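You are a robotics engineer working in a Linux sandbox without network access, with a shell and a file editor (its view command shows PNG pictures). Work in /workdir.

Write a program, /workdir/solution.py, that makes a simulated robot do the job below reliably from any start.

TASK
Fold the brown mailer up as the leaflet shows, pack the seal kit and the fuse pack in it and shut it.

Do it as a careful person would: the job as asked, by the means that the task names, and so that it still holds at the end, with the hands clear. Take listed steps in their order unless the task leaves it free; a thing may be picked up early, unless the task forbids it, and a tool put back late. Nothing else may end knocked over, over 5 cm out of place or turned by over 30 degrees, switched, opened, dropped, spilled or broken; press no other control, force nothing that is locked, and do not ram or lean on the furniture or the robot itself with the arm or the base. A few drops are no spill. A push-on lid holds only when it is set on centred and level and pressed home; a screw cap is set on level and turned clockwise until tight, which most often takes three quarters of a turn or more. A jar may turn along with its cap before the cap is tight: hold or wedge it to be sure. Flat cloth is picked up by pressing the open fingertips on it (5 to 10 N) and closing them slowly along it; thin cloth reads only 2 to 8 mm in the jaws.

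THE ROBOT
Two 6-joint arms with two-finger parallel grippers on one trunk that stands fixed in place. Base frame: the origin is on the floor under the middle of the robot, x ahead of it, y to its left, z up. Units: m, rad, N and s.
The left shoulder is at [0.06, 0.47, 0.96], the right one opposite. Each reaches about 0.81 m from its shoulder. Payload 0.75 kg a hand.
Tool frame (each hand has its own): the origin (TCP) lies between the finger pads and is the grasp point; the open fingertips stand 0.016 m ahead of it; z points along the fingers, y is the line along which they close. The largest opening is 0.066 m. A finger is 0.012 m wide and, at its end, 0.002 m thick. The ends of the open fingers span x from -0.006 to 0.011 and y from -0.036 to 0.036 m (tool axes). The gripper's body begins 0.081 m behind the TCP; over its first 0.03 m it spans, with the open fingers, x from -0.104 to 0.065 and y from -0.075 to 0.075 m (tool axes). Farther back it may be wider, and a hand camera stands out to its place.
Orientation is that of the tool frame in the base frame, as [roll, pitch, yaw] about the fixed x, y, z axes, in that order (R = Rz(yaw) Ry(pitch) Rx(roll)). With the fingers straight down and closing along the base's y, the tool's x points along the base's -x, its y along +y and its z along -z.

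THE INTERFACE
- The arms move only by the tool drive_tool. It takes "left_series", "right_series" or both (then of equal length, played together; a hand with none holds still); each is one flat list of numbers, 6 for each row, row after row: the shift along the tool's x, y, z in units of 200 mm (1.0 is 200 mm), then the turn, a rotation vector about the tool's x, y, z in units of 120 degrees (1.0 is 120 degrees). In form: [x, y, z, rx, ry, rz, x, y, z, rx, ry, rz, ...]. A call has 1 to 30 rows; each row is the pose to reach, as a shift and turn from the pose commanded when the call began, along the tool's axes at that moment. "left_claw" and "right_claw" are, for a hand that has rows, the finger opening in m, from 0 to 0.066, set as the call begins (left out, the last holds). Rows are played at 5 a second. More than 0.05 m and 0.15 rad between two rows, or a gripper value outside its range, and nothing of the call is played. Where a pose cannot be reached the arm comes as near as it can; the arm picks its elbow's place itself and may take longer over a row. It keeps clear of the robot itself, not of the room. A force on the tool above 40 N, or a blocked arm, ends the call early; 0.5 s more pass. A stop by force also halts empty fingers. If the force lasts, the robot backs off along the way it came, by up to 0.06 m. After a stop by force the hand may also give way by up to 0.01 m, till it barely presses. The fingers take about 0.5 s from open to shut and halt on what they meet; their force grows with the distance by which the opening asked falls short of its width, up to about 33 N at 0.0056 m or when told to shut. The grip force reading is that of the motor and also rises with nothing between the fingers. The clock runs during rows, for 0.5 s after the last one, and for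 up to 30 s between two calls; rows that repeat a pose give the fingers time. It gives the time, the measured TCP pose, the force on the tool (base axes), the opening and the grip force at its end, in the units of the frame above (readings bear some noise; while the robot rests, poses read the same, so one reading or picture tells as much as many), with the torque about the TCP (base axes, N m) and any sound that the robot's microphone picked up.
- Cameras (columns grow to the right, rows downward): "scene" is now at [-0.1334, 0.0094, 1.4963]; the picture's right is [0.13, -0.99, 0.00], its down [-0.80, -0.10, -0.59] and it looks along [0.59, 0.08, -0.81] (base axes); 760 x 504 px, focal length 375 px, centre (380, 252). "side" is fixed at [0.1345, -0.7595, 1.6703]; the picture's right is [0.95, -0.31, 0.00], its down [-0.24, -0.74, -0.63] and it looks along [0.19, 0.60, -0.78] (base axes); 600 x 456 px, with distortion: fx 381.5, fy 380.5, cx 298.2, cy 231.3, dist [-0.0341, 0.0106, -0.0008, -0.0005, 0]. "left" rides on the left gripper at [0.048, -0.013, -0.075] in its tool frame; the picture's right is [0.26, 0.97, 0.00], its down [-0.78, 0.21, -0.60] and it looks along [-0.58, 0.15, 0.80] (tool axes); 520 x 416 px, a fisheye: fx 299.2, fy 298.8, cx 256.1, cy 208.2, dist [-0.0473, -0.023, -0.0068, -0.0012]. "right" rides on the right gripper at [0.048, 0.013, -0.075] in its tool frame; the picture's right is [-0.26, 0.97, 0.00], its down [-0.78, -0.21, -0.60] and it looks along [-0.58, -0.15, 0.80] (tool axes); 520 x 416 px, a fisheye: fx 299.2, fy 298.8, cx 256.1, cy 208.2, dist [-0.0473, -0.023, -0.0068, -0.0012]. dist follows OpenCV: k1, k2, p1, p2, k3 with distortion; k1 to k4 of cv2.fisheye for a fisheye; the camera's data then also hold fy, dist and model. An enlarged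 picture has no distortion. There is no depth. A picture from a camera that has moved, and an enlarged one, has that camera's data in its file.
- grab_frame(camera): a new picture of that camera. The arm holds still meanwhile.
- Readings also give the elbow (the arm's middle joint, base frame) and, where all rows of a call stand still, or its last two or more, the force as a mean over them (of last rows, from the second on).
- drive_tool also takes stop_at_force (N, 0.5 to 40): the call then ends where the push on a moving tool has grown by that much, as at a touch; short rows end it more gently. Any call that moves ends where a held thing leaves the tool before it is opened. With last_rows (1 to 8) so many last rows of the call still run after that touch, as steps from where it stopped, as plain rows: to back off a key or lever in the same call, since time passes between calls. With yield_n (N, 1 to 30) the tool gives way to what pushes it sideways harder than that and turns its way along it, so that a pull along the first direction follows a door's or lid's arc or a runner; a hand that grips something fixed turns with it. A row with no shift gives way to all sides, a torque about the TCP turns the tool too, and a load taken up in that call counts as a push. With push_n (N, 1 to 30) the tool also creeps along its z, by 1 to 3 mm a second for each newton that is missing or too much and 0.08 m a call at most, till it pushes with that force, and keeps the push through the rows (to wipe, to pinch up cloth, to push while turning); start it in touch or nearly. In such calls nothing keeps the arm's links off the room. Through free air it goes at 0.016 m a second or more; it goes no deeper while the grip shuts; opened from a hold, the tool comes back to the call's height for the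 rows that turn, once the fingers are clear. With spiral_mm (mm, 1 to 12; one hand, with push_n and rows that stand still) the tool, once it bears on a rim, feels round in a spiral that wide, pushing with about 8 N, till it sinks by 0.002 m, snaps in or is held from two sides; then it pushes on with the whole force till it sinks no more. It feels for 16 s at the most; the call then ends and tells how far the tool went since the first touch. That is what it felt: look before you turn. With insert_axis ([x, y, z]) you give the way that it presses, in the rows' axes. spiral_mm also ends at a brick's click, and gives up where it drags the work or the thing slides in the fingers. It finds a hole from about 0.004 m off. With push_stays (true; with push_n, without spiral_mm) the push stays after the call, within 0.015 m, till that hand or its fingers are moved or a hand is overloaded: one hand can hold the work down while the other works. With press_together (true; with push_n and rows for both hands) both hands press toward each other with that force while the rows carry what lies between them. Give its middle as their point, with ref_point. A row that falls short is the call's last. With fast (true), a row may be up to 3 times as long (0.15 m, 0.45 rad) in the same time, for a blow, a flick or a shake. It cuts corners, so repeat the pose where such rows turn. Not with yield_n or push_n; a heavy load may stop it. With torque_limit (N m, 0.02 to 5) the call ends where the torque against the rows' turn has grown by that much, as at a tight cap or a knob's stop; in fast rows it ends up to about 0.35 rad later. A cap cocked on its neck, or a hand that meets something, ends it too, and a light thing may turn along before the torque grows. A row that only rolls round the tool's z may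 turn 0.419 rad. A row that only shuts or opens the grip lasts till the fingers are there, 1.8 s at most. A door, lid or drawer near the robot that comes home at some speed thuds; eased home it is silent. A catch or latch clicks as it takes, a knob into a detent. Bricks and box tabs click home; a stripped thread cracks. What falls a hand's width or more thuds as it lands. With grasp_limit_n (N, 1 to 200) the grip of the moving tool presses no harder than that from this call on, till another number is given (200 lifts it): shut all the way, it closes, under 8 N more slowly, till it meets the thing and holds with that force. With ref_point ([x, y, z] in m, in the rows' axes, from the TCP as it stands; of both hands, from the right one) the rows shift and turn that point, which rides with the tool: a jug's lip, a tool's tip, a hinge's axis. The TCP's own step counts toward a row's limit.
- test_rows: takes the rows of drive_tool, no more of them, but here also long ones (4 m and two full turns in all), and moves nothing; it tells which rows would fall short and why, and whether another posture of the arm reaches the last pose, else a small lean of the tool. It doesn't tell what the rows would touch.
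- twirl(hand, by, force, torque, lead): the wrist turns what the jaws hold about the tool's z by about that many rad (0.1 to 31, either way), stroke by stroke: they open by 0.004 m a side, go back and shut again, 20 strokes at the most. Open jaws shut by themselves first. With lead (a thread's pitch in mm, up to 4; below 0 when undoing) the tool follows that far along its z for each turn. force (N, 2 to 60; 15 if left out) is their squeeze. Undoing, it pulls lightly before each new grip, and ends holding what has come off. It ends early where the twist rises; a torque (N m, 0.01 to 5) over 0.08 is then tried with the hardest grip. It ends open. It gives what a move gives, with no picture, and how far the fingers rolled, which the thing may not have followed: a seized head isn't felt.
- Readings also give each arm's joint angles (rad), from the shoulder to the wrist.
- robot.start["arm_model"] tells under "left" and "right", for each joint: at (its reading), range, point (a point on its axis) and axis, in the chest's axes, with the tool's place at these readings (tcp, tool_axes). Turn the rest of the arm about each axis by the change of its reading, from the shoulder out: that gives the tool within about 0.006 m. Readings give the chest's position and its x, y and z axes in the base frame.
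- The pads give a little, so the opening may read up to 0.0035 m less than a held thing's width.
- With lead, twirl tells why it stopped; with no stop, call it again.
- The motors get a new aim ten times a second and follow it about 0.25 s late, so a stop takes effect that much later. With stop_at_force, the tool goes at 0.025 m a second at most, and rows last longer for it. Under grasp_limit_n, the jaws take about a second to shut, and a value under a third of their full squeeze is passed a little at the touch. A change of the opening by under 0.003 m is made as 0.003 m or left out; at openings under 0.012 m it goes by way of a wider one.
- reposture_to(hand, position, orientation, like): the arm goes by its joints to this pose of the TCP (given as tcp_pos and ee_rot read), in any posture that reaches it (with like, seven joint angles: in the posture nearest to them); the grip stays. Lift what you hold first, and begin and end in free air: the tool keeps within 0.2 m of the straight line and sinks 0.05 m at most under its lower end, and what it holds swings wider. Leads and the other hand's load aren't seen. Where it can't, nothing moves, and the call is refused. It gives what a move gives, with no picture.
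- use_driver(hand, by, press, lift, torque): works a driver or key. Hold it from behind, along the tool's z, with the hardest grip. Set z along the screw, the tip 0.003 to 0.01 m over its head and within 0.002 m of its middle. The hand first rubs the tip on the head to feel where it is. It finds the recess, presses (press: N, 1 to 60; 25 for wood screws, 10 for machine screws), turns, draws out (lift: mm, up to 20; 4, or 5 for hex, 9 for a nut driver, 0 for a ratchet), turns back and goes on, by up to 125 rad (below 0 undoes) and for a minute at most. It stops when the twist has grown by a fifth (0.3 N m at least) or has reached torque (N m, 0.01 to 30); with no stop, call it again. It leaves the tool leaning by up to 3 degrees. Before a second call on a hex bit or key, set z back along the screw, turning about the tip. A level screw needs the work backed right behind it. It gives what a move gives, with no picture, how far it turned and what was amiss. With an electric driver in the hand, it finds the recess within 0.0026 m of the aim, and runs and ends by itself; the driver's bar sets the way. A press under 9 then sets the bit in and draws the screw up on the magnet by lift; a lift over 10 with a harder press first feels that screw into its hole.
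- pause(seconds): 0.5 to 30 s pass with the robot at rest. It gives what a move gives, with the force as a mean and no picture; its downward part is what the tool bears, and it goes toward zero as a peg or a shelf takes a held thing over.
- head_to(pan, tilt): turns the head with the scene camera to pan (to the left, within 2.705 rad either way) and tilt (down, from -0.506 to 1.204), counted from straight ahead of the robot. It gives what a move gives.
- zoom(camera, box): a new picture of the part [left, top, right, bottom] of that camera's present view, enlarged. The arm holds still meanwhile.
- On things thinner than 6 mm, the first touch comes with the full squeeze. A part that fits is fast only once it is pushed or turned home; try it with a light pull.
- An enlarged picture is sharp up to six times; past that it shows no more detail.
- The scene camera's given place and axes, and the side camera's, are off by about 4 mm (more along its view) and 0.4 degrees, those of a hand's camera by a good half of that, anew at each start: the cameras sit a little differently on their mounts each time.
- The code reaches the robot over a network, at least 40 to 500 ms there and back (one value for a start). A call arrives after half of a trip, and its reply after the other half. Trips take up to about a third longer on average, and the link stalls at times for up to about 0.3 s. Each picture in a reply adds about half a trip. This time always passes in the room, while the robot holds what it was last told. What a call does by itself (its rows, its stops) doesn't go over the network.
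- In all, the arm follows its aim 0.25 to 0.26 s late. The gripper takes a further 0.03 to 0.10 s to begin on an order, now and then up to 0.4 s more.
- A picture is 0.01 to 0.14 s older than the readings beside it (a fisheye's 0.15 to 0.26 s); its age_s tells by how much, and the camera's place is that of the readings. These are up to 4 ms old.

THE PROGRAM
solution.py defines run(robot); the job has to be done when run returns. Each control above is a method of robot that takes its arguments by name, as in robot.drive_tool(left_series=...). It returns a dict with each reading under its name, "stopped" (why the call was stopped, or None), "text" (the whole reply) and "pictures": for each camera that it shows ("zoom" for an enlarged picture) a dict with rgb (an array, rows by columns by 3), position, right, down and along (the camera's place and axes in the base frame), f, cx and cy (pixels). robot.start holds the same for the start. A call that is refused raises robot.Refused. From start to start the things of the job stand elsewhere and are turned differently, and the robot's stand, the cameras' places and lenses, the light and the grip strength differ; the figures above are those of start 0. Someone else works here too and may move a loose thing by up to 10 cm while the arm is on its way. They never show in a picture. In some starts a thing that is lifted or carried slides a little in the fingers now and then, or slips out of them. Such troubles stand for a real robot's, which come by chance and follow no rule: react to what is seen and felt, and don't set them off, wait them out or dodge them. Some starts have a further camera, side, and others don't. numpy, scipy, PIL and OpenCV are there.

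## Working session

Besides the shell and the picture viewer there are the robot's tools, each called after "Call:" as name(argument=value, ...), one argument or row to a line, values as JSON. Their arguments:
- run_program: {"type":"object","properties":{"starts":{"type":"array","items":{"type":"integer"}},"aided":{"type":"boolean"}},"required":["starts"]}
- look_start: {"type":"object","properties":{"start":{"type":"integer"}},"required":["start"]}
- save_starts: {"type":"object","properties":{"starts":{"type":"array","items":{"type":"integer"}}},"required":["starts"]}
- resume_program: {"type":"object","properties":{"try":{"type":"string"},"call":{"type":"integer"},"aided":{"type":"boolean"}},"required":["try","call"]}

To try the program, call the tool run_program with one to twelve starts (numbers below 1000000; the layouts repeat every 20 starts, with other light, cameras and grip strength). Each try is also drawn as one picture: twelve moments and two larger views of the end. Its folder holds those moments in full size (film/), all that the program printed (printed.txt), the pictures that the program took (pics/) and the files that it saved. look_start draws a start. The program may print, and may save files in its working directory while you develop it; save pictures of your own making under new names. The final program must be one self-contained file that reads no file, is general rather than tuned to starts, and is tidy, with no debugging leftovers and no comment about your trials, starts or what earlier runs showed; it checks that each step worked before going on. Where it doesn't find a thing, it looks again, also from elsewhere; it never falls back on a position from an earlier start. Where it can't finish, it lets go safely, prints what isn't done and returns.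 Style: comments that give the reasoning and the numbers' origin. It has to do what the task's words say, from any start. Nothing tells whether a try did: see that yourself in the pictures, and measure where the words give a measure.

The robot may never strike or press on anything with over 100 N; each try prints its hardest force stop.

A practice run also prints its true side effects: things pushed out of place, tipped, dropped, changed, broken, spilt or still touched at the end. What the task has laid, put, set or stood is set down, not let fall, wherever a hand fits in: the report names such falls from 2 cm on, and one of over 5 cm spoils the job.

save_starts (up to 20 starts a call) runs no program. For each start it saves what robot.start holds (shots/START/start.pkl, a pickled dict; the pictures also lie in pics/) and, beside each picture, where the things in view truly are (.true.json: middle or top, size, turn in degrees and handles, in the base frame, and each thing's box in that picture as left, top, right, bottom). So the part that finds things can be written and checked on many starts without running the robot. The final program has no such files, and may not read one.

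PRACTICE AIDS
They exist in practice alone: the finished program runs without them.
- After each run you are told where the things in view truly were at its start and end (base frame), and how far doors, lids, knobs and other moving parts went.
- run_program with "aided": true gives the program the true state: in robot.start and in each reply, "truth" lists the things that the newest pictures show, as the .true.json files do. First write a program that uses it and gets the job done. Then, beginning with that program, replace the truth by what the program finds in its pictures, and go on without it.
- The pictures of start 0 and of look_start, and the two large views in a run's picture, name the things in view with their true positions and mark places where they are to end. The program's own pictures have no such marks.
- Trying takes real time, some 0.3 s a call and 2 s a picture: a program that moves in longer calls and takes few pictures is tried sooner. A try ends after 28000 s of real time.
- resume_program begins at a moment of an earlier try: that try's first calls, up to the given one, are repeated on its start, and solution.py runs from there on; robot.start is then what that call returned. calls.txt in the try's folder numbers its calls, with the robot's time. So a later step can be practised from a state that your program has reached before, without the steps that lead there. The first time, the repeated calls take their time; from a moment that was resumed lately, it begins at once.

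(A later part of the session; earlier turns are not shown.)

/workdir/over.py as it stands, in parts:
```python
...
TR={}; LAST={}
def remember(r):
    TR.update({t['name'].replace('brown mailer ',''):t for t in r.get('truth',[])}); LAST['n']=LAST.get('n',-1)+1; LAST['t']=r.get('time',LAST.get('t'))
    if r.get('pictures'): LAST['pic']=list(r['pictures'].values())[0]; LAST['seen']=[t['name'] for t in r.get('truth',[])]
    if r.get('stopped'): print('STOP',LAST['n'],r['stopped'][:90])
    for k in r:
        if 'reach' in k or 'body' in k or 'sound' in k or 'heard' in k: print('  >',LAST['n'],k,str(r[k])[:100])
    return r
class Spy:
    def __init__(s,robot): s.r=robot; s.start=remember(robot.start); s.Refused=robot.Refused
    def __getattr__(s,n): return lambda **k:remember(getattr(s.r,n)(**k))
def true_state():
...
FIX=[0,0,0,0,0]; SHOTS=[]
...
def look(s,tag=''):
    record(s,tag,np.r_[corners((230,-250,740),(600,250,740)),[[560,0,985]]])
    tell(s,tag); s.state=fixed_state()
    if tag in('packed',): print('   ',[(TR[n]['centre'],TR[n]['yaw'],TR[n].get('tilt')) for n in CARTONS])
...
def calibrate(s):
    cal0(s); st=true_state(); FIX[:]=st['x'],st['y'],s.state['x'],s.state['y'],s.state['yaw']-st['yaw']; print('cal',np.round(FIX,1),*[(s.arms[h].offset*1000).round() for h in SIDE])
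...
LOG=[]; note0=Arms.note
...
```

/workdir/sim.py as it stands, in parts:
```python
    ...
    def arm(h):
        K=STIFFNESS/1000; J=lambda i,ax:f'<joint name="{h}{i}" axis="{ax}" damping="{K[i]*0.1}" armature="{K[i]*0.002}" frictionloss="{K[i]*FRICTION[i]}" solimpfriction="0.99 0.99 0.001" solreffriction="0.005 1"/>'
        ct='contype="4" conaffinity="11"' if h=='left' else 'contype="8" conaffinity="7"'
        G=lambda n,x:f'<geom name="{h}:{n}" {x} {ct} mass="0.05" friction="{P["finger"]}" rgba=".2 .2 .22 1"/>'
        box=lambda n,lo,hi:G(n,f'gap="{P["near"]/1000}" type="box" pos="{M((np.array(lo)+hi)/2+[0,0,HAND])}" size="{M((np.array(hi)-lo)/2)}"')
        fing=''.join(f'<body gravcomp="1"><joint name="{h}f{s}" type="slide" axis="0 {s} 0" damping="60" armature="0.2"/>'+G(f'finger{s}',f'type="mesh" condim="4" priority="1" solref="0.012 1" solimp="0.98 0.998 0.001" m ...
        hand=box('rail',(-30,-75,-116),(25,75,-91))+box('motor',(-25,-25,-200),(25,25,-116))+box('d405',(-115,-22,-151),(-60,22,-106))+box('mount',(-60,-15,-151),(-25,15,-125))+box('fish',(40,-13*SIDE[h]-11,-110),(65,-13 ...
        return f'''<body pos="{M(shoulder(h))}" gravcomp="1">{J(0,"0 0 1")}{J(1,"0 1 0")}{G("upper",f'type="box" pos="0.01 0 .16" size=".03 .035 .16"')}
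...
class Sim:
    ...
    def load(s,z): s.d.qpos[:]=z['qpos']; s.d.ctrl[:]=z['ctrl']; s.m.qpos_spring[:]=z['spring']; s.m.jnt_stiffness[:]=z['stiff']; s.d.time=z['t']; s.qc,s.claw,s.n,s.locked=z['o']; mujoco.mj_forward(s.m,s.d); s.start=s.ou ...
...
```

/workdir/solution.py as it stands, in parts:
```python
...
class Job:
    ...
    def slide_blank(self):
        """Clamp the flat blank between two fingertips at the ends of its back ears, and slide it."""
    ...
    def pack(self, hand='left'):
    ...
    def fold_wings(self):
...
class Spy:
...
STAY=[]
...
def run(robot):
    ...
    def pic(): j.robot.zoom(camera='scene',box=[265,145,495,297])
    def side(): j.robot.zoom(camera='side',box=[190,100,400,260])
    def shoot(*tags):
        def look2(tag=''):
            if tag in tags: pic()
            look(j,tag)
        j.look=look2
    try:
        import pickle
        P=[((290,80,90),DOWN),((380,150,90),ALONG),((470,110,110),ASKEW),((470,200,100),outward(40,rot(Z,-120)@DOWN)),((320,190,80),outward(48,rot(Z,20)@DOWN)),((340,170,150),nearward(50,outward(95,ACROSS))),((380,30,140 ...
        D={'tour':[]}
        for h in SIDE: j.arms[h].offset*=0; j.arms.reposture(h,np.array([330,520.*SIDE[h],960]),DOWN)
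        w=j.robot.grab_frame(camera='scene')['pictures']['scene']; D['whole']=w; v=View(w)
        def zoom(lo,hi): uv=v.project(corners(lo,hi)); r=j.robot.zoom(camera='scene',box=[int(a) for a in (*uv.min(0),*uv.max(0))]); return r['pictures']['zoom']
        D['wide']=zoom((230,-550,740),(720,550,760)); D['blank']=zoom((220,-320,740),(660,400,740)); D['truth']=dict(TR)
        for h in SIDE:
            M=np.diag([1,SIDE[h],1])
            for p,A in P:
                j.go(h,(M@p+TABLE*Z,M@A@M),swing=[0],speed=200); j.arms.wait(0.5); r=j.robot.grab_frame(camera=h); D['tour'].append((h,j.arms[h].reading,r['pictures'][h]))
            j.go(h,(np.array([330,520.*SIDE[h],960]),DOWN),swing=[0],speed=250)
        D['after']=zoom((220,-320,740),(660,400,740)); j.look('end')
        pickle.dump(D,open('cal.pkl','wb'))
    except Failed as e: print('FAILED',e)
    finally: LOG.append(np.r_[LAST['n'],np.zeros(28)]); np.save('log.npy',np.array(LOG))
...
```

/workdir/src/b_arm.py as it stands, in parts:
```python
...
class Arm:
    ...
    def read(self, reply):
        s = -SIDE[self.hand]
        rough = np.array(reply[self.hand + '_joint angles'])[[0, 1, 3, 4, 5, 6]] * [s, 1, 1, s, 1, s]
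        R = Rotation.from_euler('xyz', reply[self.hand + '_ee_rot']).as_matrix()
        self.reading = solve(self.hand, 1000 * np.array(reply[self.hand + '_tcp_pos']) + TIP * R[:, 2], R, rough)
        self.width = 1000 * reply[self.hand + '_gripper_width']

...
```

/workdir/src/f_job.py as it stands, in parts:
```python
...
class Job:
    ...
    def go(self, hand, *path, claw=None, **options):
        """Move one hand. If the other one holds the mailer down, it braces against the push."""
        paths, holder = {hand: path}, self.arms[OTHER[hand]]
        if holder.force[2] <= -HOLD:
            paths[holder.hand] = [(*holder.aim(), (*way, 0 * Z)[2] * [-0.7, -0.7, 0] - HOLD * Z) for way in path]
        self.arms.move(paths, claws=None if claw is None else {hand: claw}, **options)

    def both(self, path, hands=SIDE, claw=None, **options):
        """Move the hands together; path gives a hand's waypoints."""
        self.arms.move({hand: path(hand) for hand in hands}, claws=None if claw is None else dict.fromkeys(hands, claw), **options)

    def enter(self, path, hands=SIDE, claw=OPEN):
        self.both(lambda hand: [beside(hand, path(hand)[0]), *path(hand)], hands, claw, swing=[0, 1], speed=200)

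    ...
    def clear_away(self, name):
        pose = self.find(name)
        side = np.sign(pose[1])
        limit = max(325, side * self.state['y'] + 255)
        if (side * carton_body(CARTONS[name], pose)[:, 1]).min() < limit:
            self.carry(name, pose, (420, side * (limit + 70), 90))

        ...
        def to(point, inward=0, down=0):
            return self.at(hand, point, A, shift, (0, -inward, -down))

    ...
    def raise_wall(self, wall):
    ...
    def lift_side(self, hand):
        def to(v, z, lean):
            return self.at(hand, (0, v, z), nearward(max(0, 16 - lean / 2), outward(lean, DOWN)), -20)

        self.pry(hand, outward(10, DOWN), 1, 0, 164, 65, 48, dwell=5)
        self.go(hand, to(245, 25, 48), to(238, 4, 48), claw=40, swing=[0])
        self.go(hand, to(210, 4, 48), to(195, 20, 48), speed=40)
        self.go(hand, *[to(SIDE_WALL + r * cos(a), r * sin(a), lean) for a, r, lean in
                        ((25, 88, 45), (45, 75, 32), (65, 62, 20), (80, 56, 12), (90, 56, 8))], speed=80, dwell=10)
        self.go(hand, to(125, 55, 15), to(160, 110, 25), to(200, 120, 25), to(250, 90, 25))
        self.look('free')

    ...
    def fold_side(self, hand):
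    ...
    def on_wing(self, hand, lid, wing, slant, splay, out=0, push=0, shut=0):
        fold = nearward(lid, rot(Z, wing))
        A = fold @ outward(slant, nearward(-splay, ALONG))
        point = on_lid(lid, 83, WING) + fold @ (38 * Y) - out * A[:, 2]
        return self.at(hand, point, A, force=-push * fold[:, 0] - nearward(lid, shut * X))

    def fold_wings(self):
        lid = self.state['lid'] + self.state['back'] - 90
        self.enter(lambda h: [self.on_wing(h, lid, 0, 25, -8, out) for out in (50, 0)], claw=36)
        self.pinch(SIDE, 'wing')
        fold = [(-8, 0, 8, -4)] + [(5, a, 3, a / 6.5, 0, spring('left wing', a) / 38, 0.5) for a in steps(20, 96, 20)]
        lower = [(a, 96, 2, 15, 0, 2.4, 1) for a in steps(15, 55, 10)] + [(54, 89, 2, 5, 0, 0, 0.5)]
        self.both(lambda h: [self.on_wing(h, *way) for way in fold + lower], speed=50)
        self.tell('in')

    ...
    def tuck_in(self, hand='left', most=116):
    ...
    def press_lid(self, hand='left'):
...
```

View /workdir/tmp/a.png

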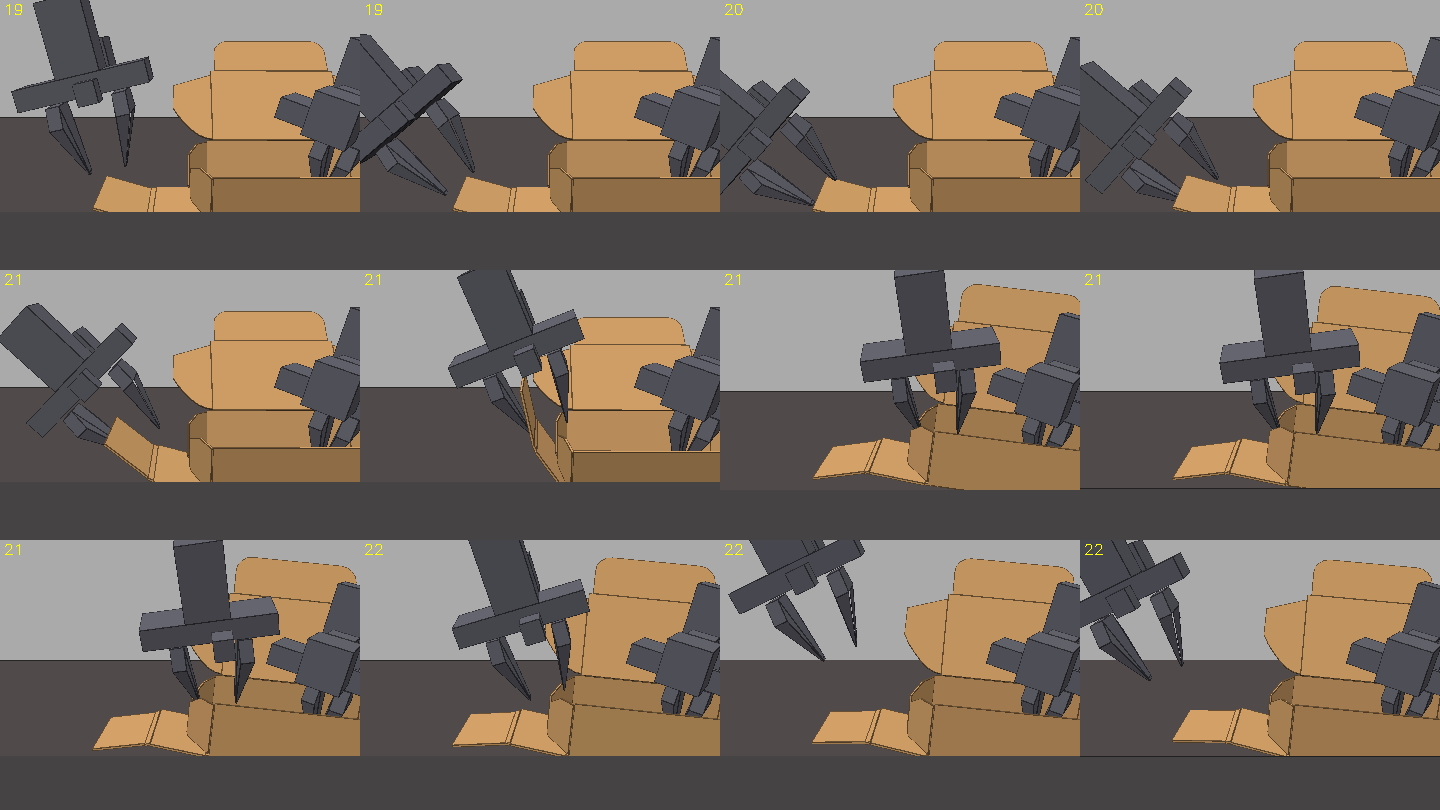

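```bash
cd /workdir && python - <<'E'
s=open('src/f_job.py').read()
s=s.replace("((25, 88, 45), (45, 75, 32), (65, 62, 20), (80, 56, 12), (90, 56, 8))","((25, 92, 45), (45, 88, 34), (65, 86, 25), (82, 85, 18), (97, 84, 12))")
s=s.replace("self.go(hand, to(125, 55, 15), to(160, 110, 25)","self.go(hand, to(125, 84, 15), to(160, 110, 25)")
open('src/f_job.py','w').write(s)
E
python loc.py 6 raise_wall:front fold_side:left fold_side:right pack:seal-kit pack:fuse-pack fold_wings tuck_in press_lid | cut -c1-150 | grep -v "  z \|met"
```

```text
2 181s begin 409 0 -0.3 | front=80 back=74 lid=-29 lfe=-2 lbe=-6 rfe=-2 rbe=-6  w 24 24 e 0 0
8 202s ear 409 0 -0.3 | back=71 lbe=127 rfe=-4  w 0 0 e 7 2
11 211s ear 409 0 -0.3 | back=73 lfe=132 lbe=65  w 0 0 e 2 2
13 216s ears 409 0 -0.3 | lfe=68  w 0 0 e 0 2
18 230s pried 409 -0 -0.3 | lfe=66 lbe=63 lt=4 li=13  w 66 0 e 0 2
22 242s free 409 -0 -0.3 | front=75 back=70 lfe=69 lbe=67 lo=39 lt=14 li=15  w 40 0 e 0 2
26 250s held 409 -0 -0.3 | lfe=87 lbe=87 lo=83 lt=52 li=53  w 50 0 e 2 2
30 259s pulled 409 -1 -0.9 | front=90 lfe=89  w 50 3 e 1 2
36 269s pulled 410 -1 -0.3 | front=83 back=90 lbe=89 rbe=-8 rw=2  w 50 3 e 1 2
37 271s down 410 -1 -0.3 | lo=86 lt=71 li=68  w 50 3 e 1 3
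   click left
43 280s pinched 412 -12 0.6 | back=83 lo=90 lt=90 li=91  w 9 30 e 2 0
48 289s locked 413 -13 0.3 | rw=0  w 40 30 e 0 0
54 311s ear 414 -13 0.3 | rbe=154  w 0 0 e 2 2
58 325s ear 414 -13 0.3 | rfe=153 rbe=84  w 0 0 e 2 3
60 329s ears 414 -13 0.3 | rfe=84  w 0 0 e 2 0
65 344s pried 414 -13 0.3 | rfe=82 rbe=82 rt=4 ri=13  w 0 66 e 2 0
69 356s free 414 -13 0.3 | rfe=85 rbe=87 ro=42 rt=9 ri=15  w 0 40 e 2 0
73 363s held 414 -13 0.3 | rfe=88 rbe=88 ro=84 rt=58 ri=46  w 0 50 e 2 1
76 371s down 414 -13 0.3 | ro=86 rt=73 ri=66  w 0 50 e 0 0
   click right
79 375s pinched 415 -2 -0.3 | ro=90 rt=90 ri=91  w 0 9 e 0 1
84 383s locked 416 -1 -0.3 |   w 0 40 e 1 0
86 388s hover seal kit 416 -1 -0.3 |   w 66 40 e 0 0
88 392s gripped 416 -1 -0.3 |   w 52 40 e 0 0
91 402s set 416 -1 -0.3 |   w 52 40 e 1 1
94 410s packed 416 -1 -0.3 |   w 61 40 e 0 1
    [([0.417, -0.0, 0.752], np.float64(89.7), 0), ([0.5, -0.46, 0.749], np.float64(-88.0), 0)]
96 414s hover fuse pack 416 -1 -0.3 |   w 61 66 e 0 0
98 418s gripped 416 -1 -0.3 |   w 61 48 e 0 0
101 428s set 416 -1 -0.3 |   w 61 48 e 1 1
104 436s packed 417 -1 -0.3 |   w 61 57 e 1 0
    [([0.417, 0.0, 0.752], np.float64(89.7), 0), ([0.417, -0.002, 0.771], np.float64(-90.3), 0)]
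^^^^^^^
  File "<string>", line 957, in fold_wings
  File "<string>", line 652, in enter
  File "<string>", line 649, in both
  File "<string>", line 202, in move
  File "<string>", line 196, in plan
Failed: a pose is out of the left arm's reach(1, array([-0.39,  1.17,  0.2 , -0.62,  1.96,  0.83]))

real 16s
```

```bash
cd /workdir && python - <<'E'
s=open('src/f_job.py').read()
s=s.replace('''        self.enter(lambda h: [self.on_wing(h, lid, 0, 25, -8, out) for out in (50, 0)], claw=36)
''','''        self.enter(lambda h: [self.on_wing(h, lid, 0, 35, min(lid + 12, 0), out) for out in (50, 0)], claw=36)
        self.both(lambda h: [self.on_wing(h, max(lid, -18), 0, 25, -6)], speed=60)
''')
open('src/f_job.py','w').write(s)
E
python loc.py 6 pack:fuse-pack fold_wings tuck_in press_lid | cut -c1-150 | grep -v "  z \|met"; for s in 0 1 3 4 7 14 15 16 18; do python loc.py $s - clear=0 near=10 clear_away:seal-kit clear_away:fuse-pack slide_blank | grep -v "hover\|gripped\|set\|real\|begin" | cut -c1-150; done
```

```text
2 436s begin 417 -1 -0.3 | front=83 back=83 lid=-28 lfe=90 lbe=90 lo=90 lt=90 li=90 rfe=90 rbe=90 ro=90 rt=90 ri=90  w 61 57 e 0 0
7 451s in 417 -1 -0.3 | back=89 lid=55 lw=88 rw=88  w 3 3 e 1 2
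11 459s out 417 -1 -0.3 |   w 40 3 e 0 2
17 472s held 417 -1 -0.3 |   w 3 0 e 1 4
18 478s over 416 -0 -0.6 | tuck=107 tilt 2 w 4 0 e 4 4
   WARN 19 {'left limit q6'}
19 480s entered 418 -2 -0.9 | back=91 lid=73 tuck=103 tilt 2 w 4 0 e 5 3
25 493s let 418 -3 -1.5 | back=88 tuck=94  w 12 0 e 0 0
28 508s shut 418 -3 -1.5 | back=90 lid=92 tuck=87  w 0 0 e 0 1
real 11s
23 61s slid 300 1 0.0 | lbe=4 rbe=4  w 66 66 e 0 0
23 56s slid 299 -0 -0.3 | lbe=4 rbe=4  w 66 66 e 0 0
15 43s slid 298 1 -0.3 | lbe=4 rbe=4  w 66 66 e 0 0
23 59s slid 299 1 0.0 | lbe=4 rbe=4  w 66 66 e 0 0
23 56s slid 299 1 0.0 | lbe=4 rbe=4  w 66 66 e 0 0
23 58s slid 300 1 0.0 | lbe=4 rbe=4  w 66 66 e 0 0
23 60s slid 299 1 -0.3 | lbe=4 rbe=4  w 66 66 e 0 0
23 58s slid 299 1 0.0 | lbe=4 rbe=4  w 66 66 e 0 0
23 59s slid 300 1 0.0 | lbe=4 rbe=4  w 66 66 e 0 0
```

```bash
cd /workdir && cat > real.py <<'E'
"""real.py [stay=RUN:n] stmts|file.py ... : build solution.py for an aided run (prints go to log.txt)"""
import sys,glob,pickle
src=''.join(open(f).read() for f in sorted(glob.glob('src/*.py')))+open('over.py').read()
stay=[a[5:].split(':') for a in sys.argv if a.startswith('stay=')]; sys.argv=[a for a in sys.argv if not a.startswith('stay=')]
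if stay:
    D=glob.glob(f'runs/{stay[0][0]}*')[0]; L=pickle.load(open(D+'/log.pkl','rb')); src+='\nSTAY=%r\n'%L[int(stay[0][1])]
else: src+='\nSTAY=None\n'
src+='''
import pickle,builtins,traceback
REAL=True; OUT=open('log.txt','w')
def print(*a): builtins.print(*a,file=OUT,flush=True)
def run(robot):
    j=Job(Spy(robot)); LAST['job']=j
    if STAY: restore(j,STAY)
    def side(): j.robot.zoom(camera='side',box=[190,100,400,260])
    try:
'''+''.join('        %s\n'%a for x in sys.argv[1:] for a in (open(x).read().splitlines() if x.endswith('.py') else [x]))+'''    except Failed as e: print('FAILED',e); j.look('failed')
    except Exception: print(traceback.format_exc()[-600:])
    finally: pickle.dump(LOG,open('log.pkl','wb')); pickle.dump(SHOTS,open('shots.pkl','wb'))
'''
open('solution.py','w').write(src)
E
python - <<'E'
s=open('over.py').read()
s=s[:s.index("LOG=[]")]+'''LOG={}
import pickle
def snapshot():
    j=LAST.get('job')
    if j: LOG[LAST['n']]=pickle.dumps((LAST['n'],{h:a.__dict__ for h,a in j.arms.arm.items()},{k:v for k,v in j.sight.__dict__.items() if k not in('robot','arms','whole','debug')},{k:v for k,v in j.__dict__.items() if k not in('robot','arms','sight','go','look')},FIX,TR))
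def restore(j,z):
    n,A,S,J,F,T=pickle.loads(z); LAST['n']+=n; FIX[:]=F; TR.update({**T,**TR}); j.sight.__dict__.update(S); j.__dict__.update(J)
    for h in A: j.arms[h].__dict__.update(A[h])
'''
s=s.replace("return lambda **k:remember(getattr(s.r,n)(**k))","return lambda **k:(snapshot(),remember(getattr(s.r,n)(**k)))[1]")
open('over.py','w').write(s)
E
cat > tmp/all.py <<'E'
j.calibrate(); j.look('cal')
for n in CARTONS: j.clear_away(n)
j.look('clear'); j.slide_blank(); j.raise_wall('back'); j.raise_wall('front'); j.fold_side('left'); j.fold_side('right')
for n in CARTONS: j.pack(n)
j.fold_wings(); j.tuck_in(); j.press_lid()
E
python real.py tmp/all.py
```

```text
(no output)
```

Call:
run_program(
  starts=[3,8,4,18],
  aided=true,
)

```text
start 3: the program ran to its end; ended at 86 s after 51 calls; force stops 0; side effects: none; picture: runs/056_start3/film.png
truly, at the start (base frame, m): brown mailer middle [0.366, 0.125, 0.741], turned -60.0 degrees; seal kit middle [0.358, 0.451, 0.749], turned 67.0 degrees; brown mailer inside top [0.369, 0.127, 0.743], turned -60.0 degrees; fuse pack middle [0.369, -0.286, 0.749], turned -44.0 degrees; brown mailer left outer wall middle [0.302, 0.238, 0.741], turned to -0.0 degrees (shut 90.0, open 0.0); brown mailer left back ear middle [0.384, 0.275, 0.741], turned to 0.0 degrees (shut 90.0, open 0.0); brown mailer left wall top middle [0.285, 0.269, 0.741], turned to 0.0 degrees (shut 90.0, open 0.0); brown mailer left inner wall middle [0.268, 0.299, 0.741], turned to 0.0 degrees (shut 90.0, open 0.0); brown mailer right front ear middle [0.348, -0.024, 0.741], turned to -0.0 degrees (shut 90.0, open 0.0); brown mailer left front ear middle [0.229, 0.187, 0.741], turned to -0.0 degrees (shut 90.0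, open 0.0); brown mailer back wall middle [0.445, 0.17, 0.741], turned to -0.0 degrees (shut 90.0, open 0.0); brown mailer front wall middle [0.287, 0.081, 0.741], turned to 0.0 degrees (shut 90.0, open 0.0); brown mailer left lid wing middle [0.468, 0.31, 0.741], turned to 0.0 degrees (shut 90.0, open 0.0); brown mailer right outer wall middle [0.43, 0.012, 0.741], turned to -0.0 degrees (shut 90.0, open 0.0); brown mailer lid middle [0.522, 0.214, 0.741], turned to -0.0 degrees (shut 90.0, open 0.0); brown mailer right wall top middle [0.447, -0.018, 0.741], turned to 0.0 degrees (shut 90.0, open 0.0)
truly, at the end (base frame, m): brown mailer middle [0.366, 0.125, 0.741], turned -60.0 degrees; seal kit middle [0.358, 0.451, 0.749], turned 67.0 degrees; brown mailer inside top [0.369, 0.127, 0.743], turned -60.0 degrees; fuse pack middle [0.369, -0.286, 0.749], turned -44.0 degrees; brown mailer left inner wall middle [0.268, 0.299, 0.741], turned to 0.0 degrees (shut 90.0, open 0.0); brown mailer left lid wing middle [0.468, 0.31, 0.741], turned to 0.0 degrees (shut 90.0, open 0.0); brown mailer left back ear middle [0.384, 0.275, 0.741], turned to 0.0 degrees (shut 90.0, open 0.0); brown mailer left wall top middle [0.285, 0.269, 0.741], turned to 0.0 degrees (shut 90.0, open 0.0); brown mailer left outer wall middle [0.302, 0.238, 0.741], turned to -0.0 degrees (shut 90.0, open 0.0); brown mailer left front ear middle [0.229, 0.187, 0.741], turned to -0.0 degrees (shut 90.0, open 0.0); brown mailer lid middle [0.522, 0.214, 0.741], turned to -0.0 degrees (shut 90.0, open 0.0); brown mailer back wall middle [0.445, 0.17, 0.741], turned to -0.0 degrees (shut 90.0, open 0.0); brown mailer tuck flap middle [0.596, 0.256, 0.741], turned to -0.0 degrees (shut 90.0,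 open 0.0)
truly, parts that move: brown mailer left outer wall turns from 90 (shut) to 0 (open) degrees: -0 at the start, -0 to -0 on the way, -0 at the end; brown mailer left back ear turns from 90 (shut) to 0 (open) degrees: 0 at the start, 0 to 0 on the way, 0 at the end; brown mailer left wall top turns from 90 (shut) to 0 (open) degrees: 0 at the start, 0 to 0 on the way, 0 at the end; brown mailer left inner wall turns from 90 (shut) to 0 (open) degrees: 0 at the start, 0 to 0 on the way, 0 at the end; brown mailer right front ear turns from 90 (shut) to 0 (open) degrees: -0 at the start, -0 to -0 on the way, -0 at the end; brown mailer left front ear turns from 90 (shut) to 0 (open) degrees: -0 at the start, -0 to -0 on the way, -0 at the end; brown mailer back wall turns from 90 (shut) to 0 (open) degrees: -0 at the start, -0 to -0 on the way, -0 at the end; brown mailer front wall turns from 90 (shut) to 0 (open) degrees: 0 at the start, 0 to 0 on the way, 0 at the end

start 8: the program ran to its end; ended at 434 s after 190 calls; force stops 0; side effects: spares mailer is still touched; spares mailer left inner is still touched; picture: runs/056_start8/film.png
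truly, at the start (base frame, m): brown mailer middle [0.254, -0.029, 0.741], turned -66.0 degrees; seal kit middle [0.517, 0.317, 0.749], turned 60.0 degrees; brown mailer inside top [0.257, -0.027, 0.743], turned -66.0 degrees; fuse pack middle [0.529, -0.331, 0.749], turned 45.0 degrees; brown mailer left back ear middle [0.287, 0.118, 0.741], turned to 0.0 degrees (shut 90.0, open 0.0); brown mailer left lid wing middle [0.374, 0.145, 0.741], turned to 0.0 degrees (shut 90.0, open 0.0); brown mailer back wall middle [0.337, 0.008, 0.741], turned to -0.0 degrees (shut 90.0, open 0.0); brown mailer lid middle [0.418, 0.043, 0.741], turned to -0.0 degrees (shut 90.0, open 0.0); brown mailer right wall top middle [0.32, -0.18, 0.741], turned to 0.0 degrees (shut 90.0, open 0.0); brown mailer right outer wall middle [0.306, -0.148, 0.741], turned to -0.0 degrees (shut 90.0, open 0.0); brown mailer left outer wall middle [0.201, 0.09, 0.741], turned to -0.0 degrees (shut 90.0, open 0.0); brown mailer right inner wall middle [0.333, -0.211, 0.741], turned to 0.0 degrees (shut 90.0, open 0.0); brown mailer left wall top middle [0.187, 0.122, 0.741], turned to 0.0 degrees (shut 90.0, open 0.0); brown mailer right back ear middle [0.384, -0.104, 0.741], turned to 0.0 degrees (shut 90.0, open 0.0); brown mailer right front ear middle [0.221, -0.176, 0.741], turned to -0.0 degrees (shut 90.0, open 0.0); brown mailer tuck flap middle [0.496, 0.077, 0.741], turned to -0.0 degrees (shut 90.0, open 0.0)
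truly, at the end (base frame, m): brown mailer middle [0.329, 0.207, 0.741], turned -83.0 degrees; seal kit middle [0.421, 0.399, 0.749], turned 91.0 degrees; brown mailer inside top [0.333, 0.207, 0.743], turned -83.0 degrees; fuse pack middle [0.424, -0.393, 0.749], turned 90.0 degrees; brown mailer front wall middle [0.267, 0.2, 0.773], turned to 83.5 degrees (shut 90.0, open 0.0); brown mailer left front ear middle [0.28, 0.302, 0.774], turned to 78.2 degrees (shut 90.0, open 0.0); brown mailer right back ear middle [0.414, 0.095, 0.769], turned to -8.4 degrees (shut 90.0, open 0.0); brown mailer back wall middle [0.397, 0.215, 0.772], turned to 72.2 degrees (shut 90.0, open 0.0); brown mailer left outer wall middle [0.314, 0.329, 0.762], turned to 40.1 degrees (shut 90.0, open 0.0); brown mailer left back ear middle [0.361, 0.317, 0.778], turned to 66.3 degrees (shut 90.0, open 0.0); brown mailer right lid wing middle [0.455, 0.111, 0.848], turned to 0.1 degrees (shut 90.0, open 0.0); brown mailer left inner wall middle [0.315, 0.326, 0.803], turned to 71.2 degrees (shut 90.0, open 0.0); brown mailer left wall top middle [0.312, 0.353, 0.786], turned to 41.9 degrees (shut 90.0, open 0.0); brown mailer right wall top middle [0.348, 0.043, 0.742], turned to 1.2 degrees (shut 90.0, open 0.0); brown mailer right inner wall middle [0.352, 0.009, 0.744], turned to 1.2 degrees (shut 90.0, open 0.0); brown mailer right outer wall middle [0.344, 0.078, 0.742], turned to 0.3 degrees (shut 90.0, open 0.0)
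truly, parts that move: brown mailer left back ear turns from 90 (shut) to 0 (open) degrees: 0 at the start, -28.3 to 123.7 on the way, 66.3 at the end; brown mailer left lid wing turns from 90 (shut) to 0 (open) degrees: 0 at the start, 0 to 1.8 on the way, 1.4 at the end; brown mailer back wall turns from 90 (shut) to 0 (open) degrees: -0 at the start, -0 to 117.9 on the way, 72.2 at the end; brown mailer lid turns from 90 (shut) to 0 (open) degrees: -0 at the start, -44.3 to -0 on the way, -19.8 at the end; brown mailer right wall top turns from 90 (shut) to 0 (open) degrees: 0 at the start, -0.1 to 1.2 on the way, 1.2 at the end; brown mailer right outer wall turns from 90 (shut) to 0 (open) degrees: -0 at the start, -0 to 1 on the way, 0.3 at the end; brown mailer left outer wall turns from 90 (shut) to 0 (open) degrees: -0 at the start, -0 to 98.5 on the way, 40.1 at the end; brown mailer right inner wall turns from 90 (shut) to 0 (open) degrees: 0 at the start, 0 to 1.2 on the way, 1.2 at the end

start 4: the program ran to its end; ended at 553 s after 269 calls; force stops 0; side effects: spares mailer flap is still touched; spares mailer lid is still touched; spares mailer left dust is still touched; picture: runs/056_start4/film.png
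truly, at the start (base frame, m): brown mailer middle [0.33, 0.01, 0.741], turned -64.0 degrees; seal kit middle [0.354, 0.376, 0.749], turned 33.0 degrees; brown mailer inside top [0.333, 0.012, 0.743], turned -64.0 degrees; fuse pack middle [0.53, -0.116, 0.749], turned -173.0 degrees; brown mailer right outer wall middle [0.387, -0.106, 0.741], turned to -0.0 degrees (shut 90.0, open 0.0); brown mailer right front ear middle [0.303, -0.138, 0.741], turned to -0.0 degrees (shut 90.0, open 0.0); brown mailer right wall top middle [0.402, -0.138, 0.741], turned to 0.0 degrees (shut 90.0, open 0.0); brown mailer front wall middle [0.249, -0.029, 0.741], turned to 0.0 degrees (shut 90.0, open 0.0); brown mailer right inner wall middle [0.417, -0.169, 0.741], turned to 0.0 degrees (shut 90.0, open 0.0); brown mailer right back ear middle [0.463, -0.059, 0.741], turned to 0.0 degrees (shut 90.0, open 0.0); brown mailer left back ear middle [0.357, 0.158, 0.741], turned to 0.0 degrees (shut 90.0, open 0.0); brown mailer left lid wing middle [0.443, 0.188, 0.741], turned to 0.0 degrees (shut 90.0, open 0.0); brown mailer back wall middle [0.411, 0.05, 0.741], turned to -0.0 degrees (shut 90.0, open 0.0); brown mailer left inner wall middle [0.242, 0.189, 0.741], turned to 0.0 degrees (shut 90.0, open 0.0); brown mailer left wall top middle [0.257, 0.159, 0.741], turned to 0.0 degrees (shut 90.0, open 0.0); brown mailer left outer wall middle [0.273, 0.127, 0.741], turned to -0.0 degrees (shut 90.0, open 0.0)
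truly, at the end (base frame, m): brown mailer middle [0.421, -0.001, 0.751], turned -90.0 degrees; seal kit middle [0.419, -0.003, 0.761], turned 90.0 degrees; brown mailer inside top [0.425, -0.001, 0.752], turned -90.0 degrees; fuse pack middle [0.417, -0.006, 0.78], turned 91.0 degrees; brown mailer back wall middle [0.477, -0.003, 0.786], turned to 91.2 degrees (shut 90.0, open 0.0); brown mailer left lid wing middle [0.412, 0.082, 0.83], turned to 88.2 degrees (shut 90.0, open 0.0); brown mailer left wall top middle [0.416, 0.09, 0.819], turned to 80.2 degrees (shut 90.0, open 0.0); brown mailer left front ear middle [0.385, 0.092, 0.784], turned to 89.5 degrees (shut 90.0, open 0.0); brown mailer lid middle [0.424, -0.006, 0.845], turned to 55.6 degrees (shut 90.0, open 0.0); brown mailer tuck flap middle [0.365, -0.007, 0.847], turned to 100.8 degrees (shut 90.0, open 0.0); brown mailer left inner wall middle [0.418, 0.088, 0.789], turned to 99.0 degrees (shut 90.0, open 0.0); brown mailer left outer wall middle [0.418, 0.095, 0.788], turned to 89.6 degrees (shut 90.0, open 0.0); brown mailer left back ear middle [0.45, 0.092, 0.787], turned to 89.5 degrees (shut 90.0, open 0.0); brown mailer right back ear middle [0.451, -0.098, 0.777], turned to 89.5 degrees (shut 90.0, open 0.0); brown mailer front wall middle [0.359, -0.003, 0.778], turned to 89.5 degrees (shut 90.0, open 0.0); brown mailer right inner wall middle [0.419, -0.094, 0.779], turned to 99.5 degrees (shut 90.0, open 0.0)
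truly, parts that move: brown mailer right outer wall turns from 90 (shut) to 0 (open) degrees: -0 at the start, -0 to 90.5 on the way, 89.6 at the end; brown mailer right front ear turns from 90 (shut) to 0 (open) degrees: -0 at the start, -25.6 to 172 on the way, 89.6 at the end; brown mailer right wall top turns from 90 (shut) to 0 (open) degrees: 0 at the start, -0.9 to 99.1 on the way, 79.7 at the end; brown mailer front wall turns from 90 (shut) to 0 (open) degrees: 0 at the start, 0 to 147.4 on the way, 89.5 at the end; brown mailer right inner wall turns from 90 (shut) to 0 (open) degrees: 0 at the start, 0 to 111.3 on the way, 99.5 at the end; brown mailer right back ear turns from 90 (shut) to 0 (open) degrees: 0 at the start, -28.6 to 158 on the way, 89.5 at the end; brown mailer left back ear turns from 90 (shut) to 0 (open) degrees: 0 at the start, -29.6 to 120.5 on the way, 89.5 at the end; brown mailer left lid wing turns from 90 (shut) to 0 (open) degrees: 0 at the start, 0 to 94.4 on the way, 88.2 at the end

start 18: the program ran to its end; ended at 256 s after 117 calls; force stops 1, the hardest at 40 N; side effects: spares mailer is still touched; picture: runs/056_start18/film.png
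truly, at the start (base frame, m): brown mailer middle [0.326, 0.144, 0.741], turned -99.0 degrees; seal kit middle [0.476, 0.375, 0.749], turned 82.0 degrees; brown mailer inside top [0.33, 0.143, 0.743], turned -99.0 degrees; fuse pack middle [0.485, -0.337, 0.749], turned 172.0 degrees; brown mailer right inner wall middle [0.296, -0.053, 0.741], turned to 0.0 degrees (shut 90.0, open 0.0); brown mailer right wall top middle [0.301, -0.019, 0.741], turned to 0.0 degrees (shut 90.0, open 0.0); brown mailer right outer wall middle [0.307, 0.015, 0.741], turned to -0.0 degrees (shut 90.0, open 0.0); brown mailer right back ear middle [0.396, 0.011, 0.741], turned to 0.0 degrees (shut 90.0, open 0.0); brown mailer right front ear middle [0.22, 0.038, 0.741], turned to -0.0 degrees (shut 90.0, open 0.0); brown mailer right lid wing middle [0.488, 0.008, 0.741], turned to 0.0 degrees (shut 90.0, open 0.0); brown mailer back wall middle [0.416, 0.13, 0.741], turned to -0.0 degrees (shut 90.0, open 0.0); brown mailer left outer wall middle [0.346, 0.272, 0.741], turned to -0.0 degrees (shut 90.0, open 0.0); brown mailer left wall top middle [0.351, 0.307, 0.741], turned to 0.0 degrees (shut 90.0, open 0.0); brown mailer left front ear middle [0.257, 0.277, 0.741], turned to -0.0 degrees (shut 90.0, open 0.0); brown mailer left back ear middle [0.433, 0.25, 0.741], turned to 0.0 degrees (shut 90.0, open 0.0); brown mailer left inner wall middle [0.356, 0.341, 0.741], turned to 0.0 degrees (shut 90.0, open 0.0)
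truly, at the end (base frame, m): brown mailer middle [0.408, -0.001, 0.741], turned -90.0 degrees; seal kit middle [0.415, 0.471, 0.749], turned 91.0 degrees; brown mailer inside top [0.412, -0.001, 0.743], turned -90.0 degrees; fuse pack middle [0.414, -0.4, 0.749], turned 89.0 degrees; brown mailer left front ear middle [0.319, 0.12, 0.748], turned to 14.9 degrees (shut 90.0, open 0.0); brown mailer back wall middle [0.472, -0.002, 0.773], turned to 81.2 degrees (shut 90.0, open 0.0); brown mailer front wall middle [0.317, 0.0, 0.742], turned to 0.0 degrees (shut 90.0, open 0.0); brown mailer left wall top middle [0.409, 0.164, 0.742], turned to 0.0 degrees (shut 90.0, open 0.0); brown mailer left outer wall middle [0.409, 0.129, 0.742], turned to 0.0 degrees (shut 90.0, open 0.0); brown mailer left inner wall middle [0.409, 0.198, 0.742], turned to 0.0 degrees (shut 90.0, open 0.0); brown mailer left back ear middle [0.473, 0.12, 0.771], turned to -0.5 degrees (shut 90.0, open 0.0); brown mailer lid middle [0.496, -0.002, 0.858], turned to -11.5 degrees (shut 90.0, open 0.0); brown mailer left lid wing middle [0.497, 0.109, 0.858], turned to 0.0 degrees (shut 90.0, open 0.0); brown mailer right outer wall middle [0.407, -0.131, 0.742], turned to 0.1 degrees (shut 90.0, open 0.0); brown mailer right back ear middle [0.475, -0.122, 0.771], turned to -10.3 degrees (shut 90.0, open 0.0); brown mailer right front ear middle [0.318, -0.121, 0.742], turned to 0.2 degrees (shut 90.0, open 0.0)
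truly, parts that move: brown mailer right inner wall turns from 90 (shut) to 0 (open) degrees: 0 at the start, 0 to 0 on the way, 0 at the end; brown mailer right wall top turns from 90 (shut) to 0 (open) degrees: 0 at the start, 0 to 0 on the way, 0 at the end; brown mailer right outer wall turns from 90 (shut) to 0 (open) degrees: -0 at the start, -0 to 0.2 on the way, 0.1 at the end; brown mailer right back ear turns from 90 (shut) to 0 (open) degrees: 0 at the start, -29.2 to 0.2 on the way, -10.3 at the end; brown mailer right front ear turns from 90 (shut) to 0 (open) degrees: -0 at the start, -0 to 0.2 on the way, 0.2 at the end; brown mailer right lid wing turns from 90 (shut) to 0 (open) degrees: 0 at the start, -0.2 to 0 on the way, -0.2 at the end; brown mailer back wall turns from 90 (shut) to 0 (open) degrees: -0 at the start, -0 to 116.9 on the way, 81.2 at the end; brown mailer left outer wall turns from 90 (shut) to 0 (open) degrees: -0 at the start, -0 to 0.2 on the way, 0 at the end
```

```bash
cd /workdir; ls; ls runs | tail -8; for s in 3 8 4 18; do echo "=== $s"; wc runs/056_start$s/log.txt; done; cat runs/056_start3/log.txt | cut -c1-260 | tail -50
```

```text
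att.py
bak
dev.py
dry.py
e1.py
e2.py
err.py
fit0.py
ident.py
kin.py
last.sh
lib0.py
lib1.py
loc.py
mont.py
over.py
pics
real.py
runs
setst.py
shots
sim.py
solution.py
src
start0
tmp
054_start8
055_start18
055_start3
055_start8
056_start18
056_start3
056_start4
056_start8
=== 3
  2  24 101 runs/056_start3/log.txt
=== 8
  45  692 2614 runs/056_start8/log.txt
=== 4
  72 1049 3949 runs/056_start4/log.txt
=== 18
  26  401 1546 runs/056_start18/log.txt
FAILED the cameras do not agree on where the blank lies
51 72s failed 366 125 29.6 |   w 66 66 e 4 4
```

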